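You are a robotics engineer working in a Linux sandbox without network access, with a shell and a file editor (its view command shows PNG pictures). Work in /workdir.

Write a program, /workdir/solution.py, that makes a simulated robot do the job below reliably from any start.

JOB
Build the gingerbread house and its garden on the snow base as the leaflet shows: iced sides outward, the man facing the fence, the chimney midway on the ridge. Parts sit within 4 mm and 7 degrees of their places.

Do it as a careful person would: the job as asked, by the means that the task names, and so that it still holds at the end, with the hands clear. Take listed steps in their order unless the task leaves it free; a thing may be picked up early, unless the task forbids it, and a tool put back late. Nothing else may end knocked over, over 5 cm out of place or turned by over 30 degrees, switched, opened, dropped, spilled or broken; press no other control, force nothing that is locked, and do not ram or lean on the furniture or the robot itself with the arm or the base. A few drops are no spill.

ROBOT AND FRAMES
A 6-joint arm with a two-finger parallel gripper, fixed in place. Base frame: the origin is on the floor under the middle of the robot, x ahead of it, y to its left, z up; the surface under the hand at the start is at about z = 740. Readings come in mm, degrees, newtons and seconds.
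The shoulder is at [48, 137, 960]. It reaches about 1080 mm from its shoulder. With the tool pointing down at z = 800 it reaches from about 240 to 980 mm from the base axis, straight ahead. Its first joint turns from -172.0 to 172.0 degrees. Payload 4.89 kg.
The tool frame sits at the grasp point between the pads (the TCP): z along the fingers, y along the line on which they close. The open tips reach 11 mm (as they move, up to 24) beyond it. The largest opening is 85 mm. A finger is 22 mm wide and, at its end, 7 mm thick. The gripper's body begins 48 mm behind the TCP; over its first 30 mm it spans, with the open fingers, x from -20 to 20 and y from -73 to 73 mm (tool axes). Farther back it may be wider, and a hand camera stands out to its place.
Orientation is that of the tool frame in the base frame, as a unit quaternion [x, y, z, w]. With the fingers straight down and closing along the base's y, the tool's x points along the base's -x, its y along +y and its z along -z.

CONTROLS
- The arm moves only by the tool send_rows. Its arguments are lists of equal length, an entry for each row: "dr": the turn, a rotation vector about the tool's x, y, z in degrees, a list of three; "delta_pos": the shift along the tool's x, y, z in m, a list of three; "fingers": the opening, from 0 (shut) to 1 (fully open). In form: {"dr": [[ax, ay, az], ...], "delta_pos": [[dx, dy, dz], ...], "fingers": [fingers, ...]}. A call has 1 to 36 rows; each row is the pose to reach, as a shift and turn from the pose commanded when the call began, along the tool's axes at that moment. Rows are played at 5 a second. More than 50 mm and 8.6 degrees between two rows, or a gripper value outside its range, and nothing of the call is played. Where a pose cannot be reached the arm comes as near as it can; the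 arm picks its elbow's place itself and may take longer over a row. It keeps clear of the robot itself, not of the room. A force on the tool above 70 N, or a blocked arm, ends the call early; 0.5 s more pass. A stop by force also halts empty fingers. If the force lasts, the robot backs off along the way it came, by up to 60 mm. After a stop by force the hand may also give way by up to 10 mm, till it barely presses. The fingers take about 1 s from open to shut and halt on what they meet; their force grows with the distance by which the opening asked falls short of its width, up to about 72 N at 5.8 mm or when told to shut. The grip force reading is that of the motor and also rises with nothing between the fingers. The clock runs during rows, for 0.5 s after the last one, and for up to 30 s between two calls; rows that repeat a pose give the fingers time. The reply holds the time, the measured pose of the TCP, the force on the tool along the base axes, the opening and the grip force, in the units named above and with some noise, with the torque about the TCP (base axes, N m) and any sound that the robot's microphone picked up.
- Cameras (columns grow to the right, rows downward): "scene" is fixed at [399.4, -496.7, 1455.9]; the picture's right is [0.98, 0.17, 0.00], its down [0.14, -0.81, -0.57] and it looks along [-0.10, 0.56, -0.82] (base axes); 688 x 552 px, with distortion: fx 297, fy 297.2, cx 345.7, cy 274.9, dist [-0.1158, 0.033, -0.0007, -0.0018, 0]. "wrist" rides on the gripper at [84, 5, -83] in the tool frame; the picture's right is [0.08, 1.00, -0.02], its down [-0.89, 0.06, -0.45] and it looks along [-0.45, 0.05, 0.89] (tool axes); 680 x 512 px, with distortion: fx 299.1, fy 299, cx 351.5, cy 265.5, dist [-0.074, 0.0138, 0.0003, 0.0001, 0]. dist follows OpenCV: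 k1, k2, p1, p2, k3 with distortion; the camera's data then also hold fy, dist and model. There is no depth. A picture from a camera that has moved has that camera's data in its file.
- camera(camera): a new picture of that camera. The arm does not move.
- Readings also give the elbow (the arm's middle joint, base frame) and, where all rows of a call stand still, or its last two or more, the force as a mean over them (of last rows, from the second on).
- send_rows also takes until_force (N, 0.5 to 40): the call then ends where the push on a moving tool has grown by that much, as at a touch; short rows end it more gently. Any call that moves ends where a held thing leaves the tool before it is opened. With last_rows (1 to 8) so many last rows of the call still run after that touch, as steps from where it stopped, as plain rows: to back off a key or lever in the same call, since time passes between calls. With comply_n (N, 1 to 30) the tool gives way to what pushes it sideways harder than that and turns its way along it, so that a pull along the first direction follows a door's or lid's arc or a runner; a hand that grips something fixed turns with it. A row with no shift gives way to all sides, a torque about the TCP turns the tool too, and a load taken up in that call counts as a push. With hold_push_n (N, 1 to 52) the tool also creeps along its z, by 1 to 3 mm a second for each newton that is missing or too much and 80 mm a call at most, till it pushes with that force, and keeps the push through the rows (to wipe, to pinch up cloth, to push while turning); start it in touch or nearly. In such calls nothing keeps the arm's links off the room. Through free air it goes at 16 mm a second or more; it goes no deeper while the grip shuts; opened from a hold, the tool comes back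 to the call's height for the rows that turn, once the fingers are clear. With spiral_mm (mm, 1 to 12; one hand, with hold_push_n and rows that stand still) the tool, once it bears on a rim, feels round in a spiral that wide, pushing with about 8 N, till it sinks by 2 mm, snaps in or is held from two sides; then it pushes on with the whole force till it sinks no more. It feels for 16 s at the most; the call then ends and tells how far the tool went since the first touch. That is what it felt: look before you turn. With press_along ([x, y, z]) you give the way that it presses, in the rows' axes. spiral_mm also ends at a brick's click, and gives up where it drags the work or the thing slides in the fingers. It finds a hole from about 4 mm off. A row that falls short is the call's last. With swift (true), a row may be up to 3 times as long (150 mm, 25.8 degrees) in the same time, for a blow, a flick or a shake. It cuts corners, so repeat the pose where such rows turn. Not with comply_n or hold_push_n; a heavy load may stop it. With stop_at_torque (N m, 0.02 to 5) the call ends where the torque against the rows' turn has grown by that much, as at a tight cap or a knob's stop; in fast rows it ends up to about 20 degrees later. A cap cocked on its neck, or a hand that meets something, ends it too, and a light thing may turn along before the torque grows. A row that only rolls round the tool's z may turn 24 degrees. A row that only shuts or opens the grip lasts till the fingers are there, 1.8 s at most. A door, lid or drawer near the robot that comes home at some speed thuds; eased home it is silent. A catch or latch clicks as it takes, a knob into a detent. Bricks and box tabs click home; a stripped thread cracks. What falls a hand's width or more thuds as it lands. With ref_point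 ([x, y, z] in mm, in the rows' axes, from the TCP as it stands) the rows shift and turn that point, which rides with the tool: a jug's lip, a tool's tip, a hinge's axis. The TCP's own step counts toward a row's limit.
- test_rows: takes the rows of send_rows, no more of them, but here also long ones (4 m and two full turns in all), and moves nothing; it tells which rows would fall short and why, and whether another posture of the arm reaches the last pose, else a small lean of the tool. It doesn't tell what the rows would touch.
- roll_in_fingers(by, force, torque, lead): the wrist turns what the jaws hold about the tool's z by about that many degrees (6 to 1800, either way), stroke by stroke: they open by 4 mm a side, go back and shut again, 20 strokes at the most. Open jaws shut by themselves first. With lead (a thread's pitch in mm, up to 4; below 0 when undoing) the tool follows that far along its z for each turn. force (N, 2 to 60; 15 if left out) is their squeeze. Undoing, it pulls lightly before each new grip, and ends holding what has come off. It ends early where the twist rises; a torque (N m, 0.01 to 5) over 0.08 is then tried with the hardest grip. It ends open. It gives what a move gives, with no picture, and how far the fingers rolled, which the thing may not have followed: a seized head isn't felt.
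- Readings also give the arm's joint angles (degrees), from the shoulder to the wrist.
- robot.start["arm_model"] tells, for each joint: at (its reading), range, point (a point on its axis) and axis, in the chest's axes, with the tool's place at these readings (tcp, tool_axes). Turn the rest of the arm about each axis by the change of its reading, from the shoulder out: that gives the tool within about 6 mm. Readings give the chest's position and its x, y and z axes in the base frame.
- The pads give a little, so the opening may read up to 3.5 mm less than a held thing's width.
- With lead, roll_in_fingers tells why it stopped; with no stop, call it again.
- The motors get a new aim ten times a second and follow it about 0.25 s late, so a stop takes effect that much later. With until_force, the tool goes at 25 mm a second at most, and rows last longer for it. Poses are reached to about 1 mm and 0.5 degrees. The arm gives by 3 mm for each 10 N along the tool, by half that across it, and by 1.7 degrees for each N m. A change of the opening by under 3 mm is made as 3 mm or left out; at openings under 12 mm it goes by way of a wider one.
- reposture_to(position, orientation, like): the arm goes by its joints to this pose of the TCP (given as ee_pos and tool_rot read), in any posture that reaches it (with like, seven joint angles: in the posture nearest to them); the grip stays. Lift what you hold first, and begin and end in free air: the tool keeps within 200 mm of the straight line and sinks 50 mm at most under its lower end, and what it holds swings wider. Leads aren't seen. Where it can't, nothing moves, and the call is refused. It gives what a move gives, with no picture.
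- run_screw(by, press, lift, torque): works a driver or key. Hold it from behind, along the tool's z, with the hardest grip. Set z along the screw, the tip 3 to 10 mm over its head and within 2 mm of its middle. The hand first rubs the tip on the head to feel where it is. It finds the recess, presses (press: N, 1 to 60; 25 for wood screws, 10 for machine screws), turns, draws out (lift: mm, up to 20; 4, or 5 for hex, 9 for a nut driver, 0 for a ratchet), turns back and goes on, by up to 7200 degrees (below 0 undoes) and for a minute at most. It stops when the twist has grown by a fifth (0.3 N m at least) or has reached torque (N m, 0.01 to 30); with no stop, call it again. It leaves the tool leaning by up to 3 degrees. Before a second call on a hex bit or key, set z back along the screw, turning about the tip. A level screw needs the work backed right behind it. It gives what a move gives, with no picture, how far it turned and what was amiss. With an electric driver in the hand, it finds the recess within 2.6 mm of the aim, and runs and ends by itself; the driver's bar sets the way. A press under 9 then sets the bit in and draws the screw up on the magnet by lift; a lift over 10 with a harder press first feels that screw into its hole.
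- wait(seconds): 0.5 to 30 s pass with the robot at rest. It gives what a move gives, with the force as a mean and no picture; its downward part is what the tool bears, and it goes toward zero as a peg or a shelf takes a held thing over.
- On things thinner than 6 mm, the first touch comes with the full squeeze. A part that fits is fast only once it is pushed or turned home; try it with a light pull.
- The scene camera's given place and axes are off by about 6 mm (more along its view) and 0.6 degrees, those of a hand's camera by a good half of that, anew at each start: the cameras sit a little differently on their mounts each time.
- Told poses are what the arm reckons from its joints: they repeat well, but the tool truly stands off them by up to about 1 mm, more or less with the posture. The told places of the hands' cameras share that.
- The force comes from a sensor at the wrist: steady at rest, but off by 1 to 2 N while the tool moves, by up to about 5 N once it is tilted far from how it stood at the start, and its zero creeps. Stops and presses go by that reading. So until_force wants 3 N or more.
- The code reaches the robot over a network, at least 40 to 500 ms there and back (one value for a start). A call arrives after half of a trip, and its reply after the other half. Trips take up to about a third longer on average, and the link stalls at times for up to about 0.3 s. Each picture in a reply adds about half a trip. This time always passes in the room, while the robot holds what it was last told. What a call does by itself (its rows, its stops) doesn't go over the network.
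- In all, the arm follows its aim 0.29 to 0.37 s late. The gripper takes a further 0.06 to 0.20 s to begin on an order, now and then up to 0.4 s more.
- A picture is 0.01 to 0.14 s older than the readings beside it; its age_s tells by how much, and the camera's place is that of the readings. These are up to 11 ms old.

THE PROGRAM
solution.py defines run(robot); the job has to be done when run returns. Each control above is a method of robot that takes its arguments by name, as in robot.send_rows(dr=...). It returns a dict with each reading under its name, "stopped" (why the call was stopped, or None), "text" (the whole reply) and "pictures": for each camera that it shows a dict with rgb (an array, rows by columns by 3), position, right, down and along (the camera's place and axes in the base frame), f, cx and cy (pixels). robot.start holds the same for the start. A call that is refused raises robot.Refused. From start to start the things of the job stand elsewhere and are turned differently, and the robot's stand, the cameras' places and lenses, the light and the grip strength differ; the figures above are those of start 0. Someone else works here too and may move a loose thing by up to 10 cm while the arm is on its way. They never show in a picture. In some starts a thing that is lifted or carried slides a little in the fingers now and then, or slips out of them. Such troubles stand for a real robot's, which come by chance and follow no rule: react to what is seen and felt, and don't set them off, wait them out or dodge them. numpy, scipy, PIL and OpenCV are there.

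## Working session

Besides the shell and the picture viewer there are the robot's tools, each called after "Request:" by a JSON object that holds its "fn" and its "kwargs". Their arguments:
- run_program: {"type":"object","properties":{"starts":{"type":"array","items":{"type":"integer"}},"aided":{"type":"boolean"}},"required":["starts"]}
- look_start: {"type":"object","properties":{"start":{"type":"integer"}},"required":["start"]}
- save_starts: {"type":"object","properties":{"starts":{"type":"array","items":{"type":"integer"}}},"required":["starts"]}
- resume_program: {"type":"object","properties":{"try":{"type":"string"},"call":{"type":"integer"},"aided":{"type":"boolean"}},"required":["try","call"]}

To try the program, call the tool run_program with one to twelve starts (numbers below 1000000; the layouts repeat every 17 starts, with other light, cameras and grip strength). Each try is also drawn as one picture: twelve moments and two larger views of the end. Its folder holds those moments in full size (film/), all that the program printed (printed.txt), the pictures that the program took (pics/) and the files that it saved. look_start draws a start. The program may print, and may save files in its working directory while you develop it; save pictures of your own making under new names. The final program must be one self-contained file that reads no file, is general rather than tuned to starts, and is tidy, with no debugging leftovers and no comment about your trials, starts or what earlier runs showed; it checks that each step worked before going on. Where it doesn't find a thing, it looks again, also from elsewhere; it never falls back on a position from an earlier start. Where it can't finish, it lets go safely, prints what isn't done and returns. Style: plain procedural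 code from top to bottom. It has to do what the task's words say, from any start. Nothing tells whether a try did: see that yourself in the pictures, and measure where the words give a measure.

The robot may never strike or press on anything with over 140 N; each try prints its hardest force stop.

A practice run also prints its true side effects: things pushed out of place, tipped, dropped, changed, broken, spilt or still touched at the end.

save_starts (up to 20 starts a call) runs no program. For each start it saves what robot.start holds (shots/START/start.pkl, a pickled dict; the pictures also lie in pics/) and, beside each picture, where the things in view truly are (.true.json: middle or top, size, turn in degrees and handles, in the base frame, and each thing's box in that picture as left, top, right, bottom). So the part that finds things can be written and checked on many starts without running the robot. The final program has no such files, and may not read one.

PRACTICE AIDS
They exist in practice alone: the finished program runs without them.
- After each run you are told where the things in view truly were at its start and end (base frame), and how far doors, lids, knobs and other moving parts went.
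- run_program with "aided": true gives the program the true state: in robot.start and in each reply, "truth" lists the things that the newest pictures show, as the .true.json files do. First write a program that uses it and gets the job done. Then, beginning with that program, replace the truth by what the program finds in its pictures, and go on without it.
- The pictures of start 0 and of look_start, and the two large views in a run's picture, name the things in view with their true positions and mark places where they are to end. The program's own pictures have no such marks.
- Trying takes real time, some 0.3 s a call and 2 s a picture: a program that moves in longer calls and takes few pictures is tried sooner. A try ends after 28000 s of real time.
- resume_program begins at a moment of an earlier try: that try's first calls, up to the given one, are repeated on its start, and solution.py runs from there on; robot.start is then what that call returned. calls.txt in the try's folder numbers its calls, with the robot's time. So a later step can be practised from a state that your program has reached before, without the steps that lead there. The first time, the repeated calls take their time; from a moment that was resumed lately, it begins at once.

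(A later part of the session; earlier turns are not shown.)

```bash
cd /workdir && ls dev && wc dev/p*.py
```

```text
ba.py
build.sh
c11.py
crop.py
data.py
drops.py
ed.py
grips.py
grips2.py
hooks.py
judge.py
ladder.py
m1.py
m2.py
m3.py
mont.py
odd.py
p1_motion.py
p2_shapes.py
p3_vision.py
p4_finding.py
p5_things.py
p6_travel.py
p7_icing.py
p8_plan.py
p9_job.py
prog.py
show.py
stats.py
story.py
t1.py
t10.py
t11.py
t12.py
t13.py
t14.py
t15.py
t16.py
t17.py
t18.py
t19.py
t2.py
t20.py
t21.py
t22.py
t23.py
t24.py
t25.py
t26.py
t27.py
t28.py
t29.py
t3.py
t30.py
t31.py
t32.py
t33.py
t34.py
t35.py
t36.py
t37.py
t38.py
t39.py
t4.py
t40.py
t41.py
t42.py
t43.py
t44.py
t45.py
t46.py
t47.py
t48.py
t49.py
t5.py
t50.py
t51.py
t52.py
t6.py
t7.py
t8.py
t9.py
x1.py
x10.py
x11.py
x12.py
x13.py
x14.py
x15.py
x16.py
x17.py
x18.py
x19.py
x2.py
x20.py
x3.py
x4.py
x5.py
x6.py
x7.py
x8.py
x9.py
xbuild.py
xlib.py
   185    822   6559 dev/p1_motion.py
   246   1622  12427 dev/p2_shapes.py
   222   1368  11047 dev/p3_vision.py
    80    466   4315 dev/p4_finding.py
   286   1805  14260 dev/p5_things.py
   263   1374  11485 dev/p6_travel.py
   121    914   6633 dev/p7_icing.py
   258   1839  13419 dev/p8_plan.py
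   784   4524  36206 dev/p9_job.py
  2495  15148 119583 dev/prog.py
  4940  29882 235934 total
```

```bash
cd /workdir && cat dev/build.sh && cat dev/hooks.py && ls
```

```text
#!/bin/bash
# dev build keeps '# DEV' lines and appends dev/hooks.py; "final" strips them
cd /workdir && cat dev/p[0-9]*.py dev/hooks.py > dev/prog.py
if [ "$1" = final ]; then cat dev/p[0-9]*.py | grep -v '# DEV$' > solution.py; else cat dev/prog.py "$@" > solution.py; fi


# ---- dev hooks
import pickle as _pk, time as _time, traceback as _tb
np.set_printoptions(precision=1, suppress=True, linewidth=200)
_LOG = []; _PICS = []; _STATES = []; _CALLS = []
def _fmt(a):
    if isinstance(a, (float, np.floating)): return '%.2f' % a
    if isinstance(a, (list, tuple)): return '(' + ' '.join(map(_fmt, a)) + ')'
    if isinstance(a, np.ndarray): return '[' + ' '.join('%.1f' % x for x in a.ravel()) + ']'
    return str(a)
def six(p): return np.r_[p[:3, 3], rotvec(p)]
def truth_gap(thing):
    T = [t for t in (_PICS[-1]['truth'] or [] if _PICS else []) if thing.kind.split()[-1] in t['name'] and thing.kind.split()[0] in t['name']]
    if not T: return 'T?'
    m = middle_of(thing); t = min(T, key=lambda t: norm(t['centre'] - m))
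    return 'T' + _fmt((t['centre'] - m) @ thing.pose[:3, :3]) + '/%.0f' % (t['tilt'] - np.degrees(np.arccos(min(1, thing.pose[2, 2]))))
def note(*a):
    s = 'c%d p%d t%.0f ' % (getattr(W, 'calls', 0), len(_PICS), getattr(W, 't', 0)) + ' '.join(map(_fmt, a))
    if not hasattr(W, 'calls'):
        if getattr(W, 'verbose', 0): print(s)
        return
    _LOG.append(s)
    _STATES.append(dict(text=s, pics=len(_PICS), tool=W.tool, grip=getattr(W, 'grip', None), things=[(t.kind, t.pose, t is W.held, any(t is b for b in W.built.values())) for t in W.things]))
class _Spy:
    def __init__(s, r): s.r = r; s.start = r.start; s.Refused = r.Refused; W.calls = 0
    def __getattr__(s, k):
        def f(**kw):
            W.calls += 1; r = getattr(s.r, k)(**kw); W.t = r.get('t', getattr(W, 't', 0))
            if k == 'camera':
                p = dict(r['pictures'][kw['camera']]); p.pop('rgb')
                _PICS.append(dict(pic=p, cam=kw['camera'], tool=W.tool, width=W.width, truth=r.get('truth'), call=W.calls))
            else:
                _CALLS.append((W.calls, {q: v for q, v in kw.items() if q not in ('dr', 'delta_pos', 'fingers')}, {q: v for q, v in r.items() if q not in ('pictures', 'truth', 'text')}))
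                ex = {q: r[q] for q in r if q not in s.start and q not in ('mean force', 'truth') and not q.startswith(('joints allow', 'stopped in', 'stops so'))}
                hp = ex.pop('hardest press of base, trunk or arm so far', None)
                if hp != getattr(W, 'hp', None): W.hp = hp; note('TROUBLE PRESS', hp); print('PRESS', hp, W.calls)
                if ex or (r['stopped'] and 'as was asked' not in r['stopped']): note('REPLY', (r['stopped'] or '')[:70], str(ex)[:150], np.array(r['wrist_force']))
            return r
        return f
_run = run
def run(robot):
    t0 = _time.time(); c0 = _time.process_time()
    try: _run(_Spy(robot))
    except Exception: note('CRASH', _tb.format_exc()); print(_tb.format_exc()[-600:])
    finally:
        open('log.txt', 'w').write('\n'.join(_LOG) + '\n')
        keep = {k: getattr(W, k, None) for k in ('mount', 'mount_error', 'scale', 'table', 'white', 'clutter', 'heights', 'spots')}
        _pk.dump(dict(pics=_PICS, states=_STATES, calls=_CALLS, W=keep, leaflets=[t.shape for t in W.things if t.kind == 'leaflet']), open('state.pkl', 'wb'))
        print('real %.0f cpu %.0f troubles %d' % (_time.time() - t0, _time.process_time() - c0, sum('TROUBLE' in l for l in _LOG)))
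__pycache__
dev
pics
runs
shots
solution.py
start0
tmp
```

```bash
cd /workdir && cat dev/p9_job.py | sed -n 1,420p
```

```text
# ---------------------------------------------------------------- finding things again

CLEARLY_SEEN, BARELY_SEEN = 0.25, 0.16


def carry(things, move):
    for thing in things:
        thing.pose = move @ thing.pose


def check_place(group, pictures, radius, yaws=(0,), spread=ON_TABLE, least=CLEARLY_SEEN, pivot=None):
    """Fit things anew near where they are thought to be. True if they are seen there."""
    score, move = best_fit(group, pictures, radius, yaws, spread, pivot)
    note("check", group[0].kind, score, six(inv(group[0].pose) @ move @ group[0].pose))  # DEV
    if score > least:
        carry([W.base, *W.built.values()] if group[0] is W.base else group, move)
    return score > least


def with_contents(holder):
    """The base alone, or a rack followed by all that stands in it."""
    slots = [slot.pose for slot in group_at(holder.kind, holder.pose)[1:]]
    return [holder] + [thing for thing in surroundings() if thing.pose[2, 2] > 0.99
                       and any(norm(thing.pose[:3, 3] - slot[:3, 3]) < 6 for slot in slots)]


def rack_of(part):
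    return next((rack for rack in holders() if any(thing is part for thing in with_contents(rack))), None)


def relocate(holder):
    """Find a rack or the base again, with what stands in it. True if it has been moved."""
    before, pictures = holder.pose, look_at(middle_of(holder), 350, 3)
    if not (check_place(with_contents(holder), pictures, 4, least=0.35)
            or check_place(with_contents(holder), pictures, 120, range(-40, 41, 4), least=BARELY_SEEN)):
        raise Trouble(f"the {holder.kind} is gone")
    return gap(before, holder.pose)[0] > 4


def settle(part):
    """Where a fit nearly has a part resting on the table or on a holder, make it rest there exactly."""
    middle = middle_of(part)
    for rest in resting_poses(part.kind):
        spin = part.pose @ inv(rest)
        pose = turn(z=atand(spin[1, 0], spin[0, 0])) @ rest
        pose = shift(*(middle - apply(pose, part.middle))[:2], floor_height(middle[:2])) @ pose
        if gap(pose, part.pose)[1] < 3 and norm(apply(pose, part.middle) - middle) < 2.5:
            part.pose = pose


def refit(part, pictures):
    """Fit a part anew near its pose, resting level if that fits about as well. True if it is seen."""
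    if part.pose[2, 2] > 0.9995:
        narrow = rack_of(part) or part.kind in FLAT
        return check_place([part], pictures, *((4, [0], ON_TABLE, BARELY_SEEN) if narrow else (12,)))
    score, move = best_fit([part], pictures, 12, spread=ANYHOW)
    fits = [(0.9 * score, move @ part.pose)]
    spot = apply(fits[0][1], np.multiply(SPOTS[part.kind][2], W.scale))
    W.things = without(W.things, [part])
    for rest in likely_poses(part.kind) if is_round(part.kind) else ():
        score, group = fit_at(part.kind, rest, spot[:2], pictures)
        fits.append((score, group[0].pose))
    W.things.append(part)
    score, pose = max(fits, key=lambda fit: fit[0])
    note("check", part.kind, score, six(inv(part.pose) @ pose), [fit[0] for fit in fits])  # DEV
    if score < (0.2 if is_round(part.kind) else 0.33):
        return False
    part.pose = pose
    settle(part)
    return True


def give_up_on(part):
    """Note that a part is no longer where it was thought to be."""
    W.things = without(W.things, [part])
    W.astray.append(part)


def strange_faces(clouds, part):
    """Frames on flat patches of depth points that have a part's colour and lie on nothing known."""
    def frame_on(patch):
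        frame = shift(*patch[:, :3].mean(axis=0))
        across, _, normal = np.linalg.svd(patch[:, :3] - frame[:3, 3], full_matrices=False)[2]
        normal = normal * np.sign(normal @ (patch[:, 3:].mean(axis=0) - frame[:3, 3]))
        frame[:3, :3] = np.c_[across, np.cross(normal, across), normal]
        return frame

    def on_face(frame, thickness):
        local = apply(inv(frame), rows[:, :3])
        return (abs(local[:, 2]) < thickness) & (norm(local) < part.radius)

    rows = []
    for picture, points, colours in clouds:
        points = apply(camera_of(picture), points[likeness(colours, part.shape[0].colour) > 0.2])
        near = (abs(points[:, 2] - W.table - 94) < 90) & (norm((points - part.searched[-1])[:, :2]) < 250)
        points = points[near & (W.clutter[cells_of(points)] == 0)]
        for thing in W.things:
            points = points[distance_to(thing, points) > 3.5]
        rows.append(np.c_[points, np.tile(camera_of(picture)[:3, 3], (len(points), 1))])
    rows = W.dice.permutation(np.concatenate(rows))[:8000]
    for _ in range(4):
        patches = [rows[norm(rows[:, :3] - seed) < 20] for seed in rows[:200, :3]]
        frames = [frame_on(patch) for patch in patches if len(patch) > 30]
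        frame = max(frames, key=lambda frame: on_face(frame, 1.5).sum(), default=None)
        if frame is None or on_face(frame, 1.5).sum() < 20:
            return
        for _ in range(3):
            frame = frame_on(rows[on_face(frame, 2.5)])
        rows = rows[~on_face(frame, 4)]
        yield frame


def fit_on(face, kind, pictures):
    """The best fit of a biscuit whose upper face lies in a frame's xy plane: its score and its group."""
    slab = W.shapes[kind][0]
    part = new_thing(kind, face @ shift(*-slab.bounds.mean(axis=0)[:2], -slab.bounds[1, 2]) @ slab.unframe)
    facing = sorted(pictures, key=lambda picture: -unit(camera_of(picture)[:3, 3] - face[:3, 3]) @ face[:3, 2])
    score, move = best_fit([part], facing, 0.6 * part.radius, range(0, 360, 5), ANYHOW, face)
    return score, moved([part], move)


def has_room(part):
    """Whether a part could be at its pose without cutting into the table or into known things."""
    core = apply(part.pose, 0.6 * edge_points(part.shape) + 0.4 * part.middle)
    return core[:, 2].min() > W.table - 1 and all((distance_to(thing, core) < 0).mean() < 0.15 for thing in W.things)


def places_astray(part, clouds):
    """Fits of a part that has fallen or been moved, the best first."""
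    pictures = [cloud[0] for cloud in clouds]
    for holder in holders():
        check_place(with_contents(holder), pictures, 12, least=0.35)
    fits = candidates(part.kind, pictures)
    for pose, spread in ((W.origin, ON_TABLE), (part.pose, ANYHOW)):
        score, move = best_fit([new_thing(part.kind, pose)], pictures, 4, spread=spread)
        fits.append((1.1 * score, [new_thing(part.kind, move @ pose)]))
    if part.kind in (*FLAT, "roof"):
        fits += [fit_on(face, part.kind, pictures) for face in strange_faces(clouds, part)]
    for face in strange_faces(clouds, part) if part.kind == "chimney" else ():
        fits.append(max((fit_at(part.kind, rest, face[:2, 3], pictures, ("brown", 20, (0, 0, 20)))
                         for rest in likely_poses(part.kind)), key=lambda fit: fit[0]))
    note("fits", [fit[0] * (1 if has_room(fit[1][0]) else -1) for fit in fits])  # DEV
    return sorted((fit for fit in fits if has_room(fit[1][0])), key=lambda fit: -fit[0])


def plane_of(part):
    """A frame at a part's middle whose xy plane is that of its main slab."""
    return part.pose @ shift(*part.middle) @ part.shape[0].frame


def close_look(part):
    """Pictures of a part from near by, of a flat one also from before and behind."""
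    if part.kind in FLAT:
        return view_faces(part.pose, middle_of(part), 220, -0.5) + look_at(middle_of(part))
    return look_at(middle_of(part), 200 + part.radius, 4)


def next_spot(part):
    """The spot within reach that is nearest to a lost part's last place, and well away from those searched."""
    spots = disc_of_shifts(600, 30) + (*middle_of(part)[:2], W.table + 20)
    costs = norm(spots - middle_of(part)) + 2 * np.maximum(0, abs(norm((spots - SHOULDER)[:, :2]) - 650) - 250)
    for searched in part.searched:
        costs += 3 * np.maximum(0, 270 - norm(spots - searched)) + np.maximum(0, 400 - spots[:, 0])
    return spots[costs.argmin()]


def seek(part):
    """Look for a part that has gone astray, first round its last place and then all over the table."""
    spot = next_spot(part)
    part.searched.append(spot)
    leans = ((0, 0, 0), (-15, -20, 60), (25, -15, 150), (25, 20, -100), (-20, 10, -20))
    clouds = clouds_from([view_of(spot, 320, *lean) for lean in leans], 55)
    radius, yaws = (0.4 * part.radius, range(0, 360, 5)) if part.kind in FLAT else (4, [0])
    note("SEEK", part.kind, six(part.pose), six(W.origin))  # DEV
    best, most = None, CLEARLY_SEEN
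    for score, (found,) in places_astray(part, clouds)[:3]:
        if score > max(BARELY_SEEN, most - 0.2) and most < 0.52:
            W.things.append(found)
            score, move = best_fit([found], close_look(found), radius, yaws, ANYHOW, plane_of(found))
            note("closer", score, six(found.pose))  # DEV
            if score > most:
                best, most = moved([found], move), score
            W.things.pop()
    if best:
        W.things += best
        settle(*best)
        note("FOUND", part.kind, most, six(best[0].pose), truth_gap(best[0]))  # DEV
        return
    W.mirages.append(part)
    if not find_all([part.kind], [cloud[0] for cloud in clouds]):
        raise Trouble(f"the {part.kind} is lost")


# ---------------------------------------------------------------- taking a part

def backed_off(tool, part, opening):
    """The pose behind a grip at which the fingers are clear of the part."""
    for back in range(30, 111, 10):
        pose = tool @ shift(z=-back)
        if clearance(pose, opening, [part]) > 14:
            break
    return pose


def roomiest_opening(tool, width):
    """The opening that keeps the fingers farthest both from the part and from its neighbours."""
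    openings = np.minimum(width + np.array([SLACK, 12, 18]), OPEN)
    return max(openings, key=lambda opening: clearance(tool, opening, W.things) + opening / 100)


# For each kind of grip: the number of tries; by how much to close under the part's width at the first
# try, how much more at each further one and at most; the forces that will do at the tries 1, 3, 7 and 14.
SQUEEZES = {"faces": (36, 0.5, 0.1, 0.9, (3.5, 3.5, 3.2, 2.0)),
            "edges": (30, -0.6, 0.18, 4.6, (3.0, 3.0, 2.4, 2.4)),
            "roof": (20, 0.7, 0.2, 4.6, (2.8, 2.5, 2.2, 2.0)),
            "chimney": (20, -1.5, 0.3, 4.6, (2.8, 2.8, 2.4, 2.0)),
            "gumdrop": (15, 0.55, 0.15, 2.7, (0.9, 0.9, 0.5, 0.5)),
            "pop": (16, 0.8, 0.17, 3.3, (1.1, 0.75, 0.45, 0.45)),
            "touch": (12, 0.6, 0.15, 2.4, (0.4, 0.4, 0.4, 0.4))}
NARROWEST = 5.32


def close_on(kind, width):
    """Close the fingers, by tries and only as hard as needed. True if they hold the part.

    The jaws miss the opening asked by up to a millimetre, and two too many crush a biscuit.
    """
    tries, first, more, most, forces = SQUEEZES.get(kind.split()[-1], SQUEEZES["faces" if width < 10 else "edges"])
    grasp, play = W.aim, W.opening - 12 if width < 10 else 1.5
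    for count in range(tries):
        short = min(first + count * more, most)
        W.opening = min(OPEN, max(12, width + 3, width - short + 3.5) + count * 0.618 % 1 * play)
        follow([grasp @ shift(z=-1)] * 2)
        W.opening = max(width - short, NARROWEST - 0.02 * max(0, count - 20))
        follow([grasp] * 4)
        note("closing", short, W.width, W.squeeze)  # DEV
        if W.squeeze >= np.interp(count, (0, 2, 6, 13), forces):
            return width - 6 < W.width < width + 4
    return False


def reach_for(part, grasp, width):
    """Bring the open fingers round a part; beside a lying biscuit they feel for the ground. True if they got there."""
    if not (part.kind in FLAT and width > 10 and abs(part.pose[2, 1]) > 0.99):
        return glide(grasp, until_force=6)
    if not glide(shift(z=2) @ grasp, until_force=6):
        return False
    glide(shift(z=-4) @ grasp, 0.5, until_force=3)
    note("ground", (W.tool - grasp)[2, 3], W.force)  # DEV
    return glide(shift(z=1 + tip_reach(width) - tip_reach(W.width)) @ W.aim)


def pick(plan):
    """Look at a part from two sides, grip it as planned and lift it."""
    part, rack = plan.part, rack_of(plan.part)
    stance = min(twins(part.kind, part.pose), key=lambda twin: gap(twin, plan.start)[1])
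    opening = roomiest_opening(plan.start @ plan.grip, plan.width)
    ready = backed_off(plan.start @ plan.grip, part, opening)
    pictures = pictures_from([second_view(ready, part)], opening)
    set_fingers(opening)
    travel(ready)
    pictures.append(take_picture())
    if rack and not check_place(with_contents(rack), pictures, 12):
        if relocate(rack):
            raise Trouble(f"the {rack.kind} has been moved")
        set_fingers(opening)
        travel(ready)
    if not refit(part, pictures):
        give_up_on(part)
        raise Trouble(f"the {part.kind} is not where it was")
    note("before", truth_gap(part))  # DEV
    grasps = [twin @ inv(stance) @ plan.start @ plan.grip for twin in twins(part.kind, part.pose)]
    grasp = min(grasps, key=lambda pose: gap(pose, ready)[1])
    if max(gap(grasp, plan.start @ plan.grip)) > 8:
        raise Trouble(f"the {part.kind} lies otherwise than it seemed")
    ready, W.origin = backed_off(grasp, part, opening), part.pose
    if glide(ready @ shift(z=8)) and reach_for(part, grasp, plan.width) and close_on(part.kind, plan.width):
        W.held, W.grip, W.held_width = part, plan.grip @ inv(grasp) @ W.tool, plan.width
        note("gripped", plan.width, W.width, W.squeeze, six(inv(grasp) @ W.tool))  # DEV
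        way = way_out(part.kind, part.pose)
        if glide(shift(*18 * way) @ grasp, until_force=15) and glide(shift(*32 * way) @ grasp):
            return
        raise Trouble(f"the {part.kind} did not come up")
    note("blocked", W.force, W.width, six(inv(grasp) @ W.tool))  # DEV
    set_fingers(opening)
    glide(ready)
    give_up_on(part)
    raise Trouble(f"the fingers did not get hold of the {part.kind}")


def still_held():
    """Whether the fingers feel the part. A light hold takes several readings; a sweet may be seen instead."""
    if W.squeeze > 0.4 or np.mean([W.robot.wait(seconds=0.5)["finger_force"] for _ in range(6)]) > 0.17:
        return True
    ball = new_thing(W.held.kind, W.tool @ inv(W.grip), W.held.shape[:1])
    spread = (1.5, 0.5, 1.5, 0.1, 0.1, 0.1)
    return is_round(ball.kind) and refine([ball], [take_picture()], spread, (), W.tool, 8)[1] > 0.55


def check_grip(picture):
    """Correct the grip by the look of the held part; a biscuit that is seen edge on tells too little."""
    if not still_held():
        raise Trouble(f"the {W.held.kind} slipped out")
    note("in hand", W.width, W.squeeze, truth_gap(W.held))  # DEV
    if W.held_width > 10:
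        part = new_thing(W.held.kind, W.tool @ np.diag([1, min(1, W.width / W.held_width), 1, 1]) @ inv(W.grip))
        downward = W.tool[:3, :3] @ (-W.tool[2, :3] * (1, 0, 1))
        pads, sway = W.tool @ shift(z=tip_reach(W.width) - 7), 0.3 if part.kind in ("roof", "chimney") else 3
        turns = [nudged(pads, (0, 0, 0, 0, angle, 0)) for angle in (range(-45, 46, 3) if part.kind in FLAT else [0])]
        slide = search([part], [picture], turns, np.arange(0, 16)[:, None] * downward, surroundings())[0][1]
        fits = []
        for start, trust in ((np.eye(4), 1.0), (slide, 0.9)):
            move, share = refine(moved([part], start), [picture], (0.7, 0.3, 0.7, sway, 1.5, sway),
                                 surroundings(), start @ pads, 8)
            fits.append((trust * share, move @ start))
        share, move = max(fits, key=lambda fit: fit[0])
        if share > CLEARLY_SEEN:
            carry([W.held], move)
            W.grip = inv(W.held.pose) @ W.tool
        note("regrip", share, six(inv(pads) @ move @ pads), truth_gap(W.held))  # DEV


# ---------------------------------------------------------------- setting a part in

HOVER = 24.0
PROBES = ((0, 0), (2.4, 0), (-2.4, 0), (4.8, 0), (-4.8, 0), (1.2, 2.2), (1.2, -2.2), (-1.2, 2.2), (-1.2, -2.2))


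def engagement(kind, holder):
    """How far a part goes from its first touch till it is home."""
    return ({"roof": 14, "upper tree": 55}.get(kind, 11.5) if holder is W.base else 10) * W.scale


def last_slide(kind):
    """How much of its way a part may slide by itself, where the fingertips can't follow."""
    return 4.0 if "gumdrop" in kind else 7.0 if kind == "upper tree" else 0.0


def over(place, height):
    """The tool's pose that holds the part so far short of a place."""
    return shift(*height * way_out(W.held.kind, place)) @ place @ W.grip


def height_over(place):
    return (W.tool @ inv(W.grip) - place)[:3, 3] @ way_out(W.held.kind, place)


def steady_force():
    take_reading(W.robot.wait(seconds=0.5))
    return W.force


def touch_down(place, force=3.5):
    """Lower the held part toward a place till it meets something. Returns how far short it is."""
    glide(over(place, -1 if is_round(W.held.kind) else -3), 1, until_force=force)
    if not still_held():
        raise Trouble(f"the {W.held.kind} slipped out")
    note("left", six(inv(place) @ W.tool @ inv(W.grip)), W.force)  # DEV
    return height_over(place)


def feel_slide(place, depth):
    """Stand a biscuit beside its slot, which levels it and tells how far it has slid in the fingers."""
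    rim = shift(z=depth) @ place
    beside = max((rim @ shift(y=side) for side in (-6, 6)),
                 key=lambda pose: room_at(over(pose, 10)) + 20 * reachable(over(pose, 0)))
    glide(over(beside, max(5, height_over(rim))))
    slide = touch_down(beside) + 0.3
    note("SLID", slide)  # DEV
    glide(over(beside, slide + 6))
    if slide > HOVER - 2:
        raise Trouble(f"something is in the way of the {W.held.kind}")
    W.grip = inv(place) @ over(place, slide)
    if W.held_width > 10:
        check_grip(take_picture())


def corner_first(place, depth):
    """Poses that dip a corner of a biscuit's foot into its slot, lead it to the slot's end and level the foot.

    Set straight down, a corner may catch on the rim and turn the biscuit in the fingers.
    """
    frame = turn(z=atand(place[1, 1], place[0, 1]) - 90)
    points = apply(inv(frame) @ place, W.held.shape[0].edges[:, 0])
    foot = points[points[:, 2] < points[:, 2].min() + 1.5]
    middle, length = (foot.min(axis=0) + foot.max(axis=0)) / 2, np.ptp(foot[:, 0])
    ways = []
    for side, share in product((-1, 1), (1, 0.7, 0)):
        corner, dip = frame @ shift(*middle) @ shift(side * length / 2), share * min(5.0, length / 6)
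        tilt, lead = side * atand(dip, length), side * 2.2 * np.sign(share)
        stages = (-lead, 5, tilt), (-lead, -dip, tilt), (lead, -dip, tilt), (lead, -0.65 * depth, -0.2 * tilt)
        poses = [corner @ shift(along, 0, depth + height) @ turn(y=angle) @ inv(corner) @ place @ W.grip
                 for along, height, angle in stages]
        room = min(min(clearance(pose, W.width, surroundings()), room_at(shift(z=10) @ pose)) - 9 * (not reachable(pose))
                   for pose in poses)
        ways.append((3 * min(room, 1) + share + W.dice.random() / 10, poses))
    note("way", [way[0] for way in ways], (-1, -.7, 0, 1, .7, 0)[np.argmax([way[0] for way in ways])])  # DEV
    return max(ways, key=lambda way: way[0])[1]


def slot_in(place, depth):
    """Lower a biscuit into its slot by touch, trying to either side of it if need be. True if it went in."""
    for aside in (0, 1.3, -1.3, 2.6, -2.6):
        spot = place @ shift(y=aside)
        feel_slide(place, depth)
        above, dipped, at_the_end, levelled = corner_first(spot, depth)
        glide(above)
        free = steady_force()
        if glide(dipped, 1, until_force=4.5):
            note("dipped", (steady_force() - free) @ place[:3, :3])  # DEV
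            glide(at_the_end, 1)
            note("at end", (steady_force() - free) @ place[:3, :3])  # DEV
            follow(line(W.aim, levelled, 3, 0.8), until_force=7)
            note("levelled", (steady_force() - free) @ place[:3, :3])  # DEV
            if (steady_force() - free)[2] < 3 and touch_down(spot, 6) < 2:
                return True
        glide(shift(z=depth + 8 - height_over(spot)) @ W.aim)
    return False
```

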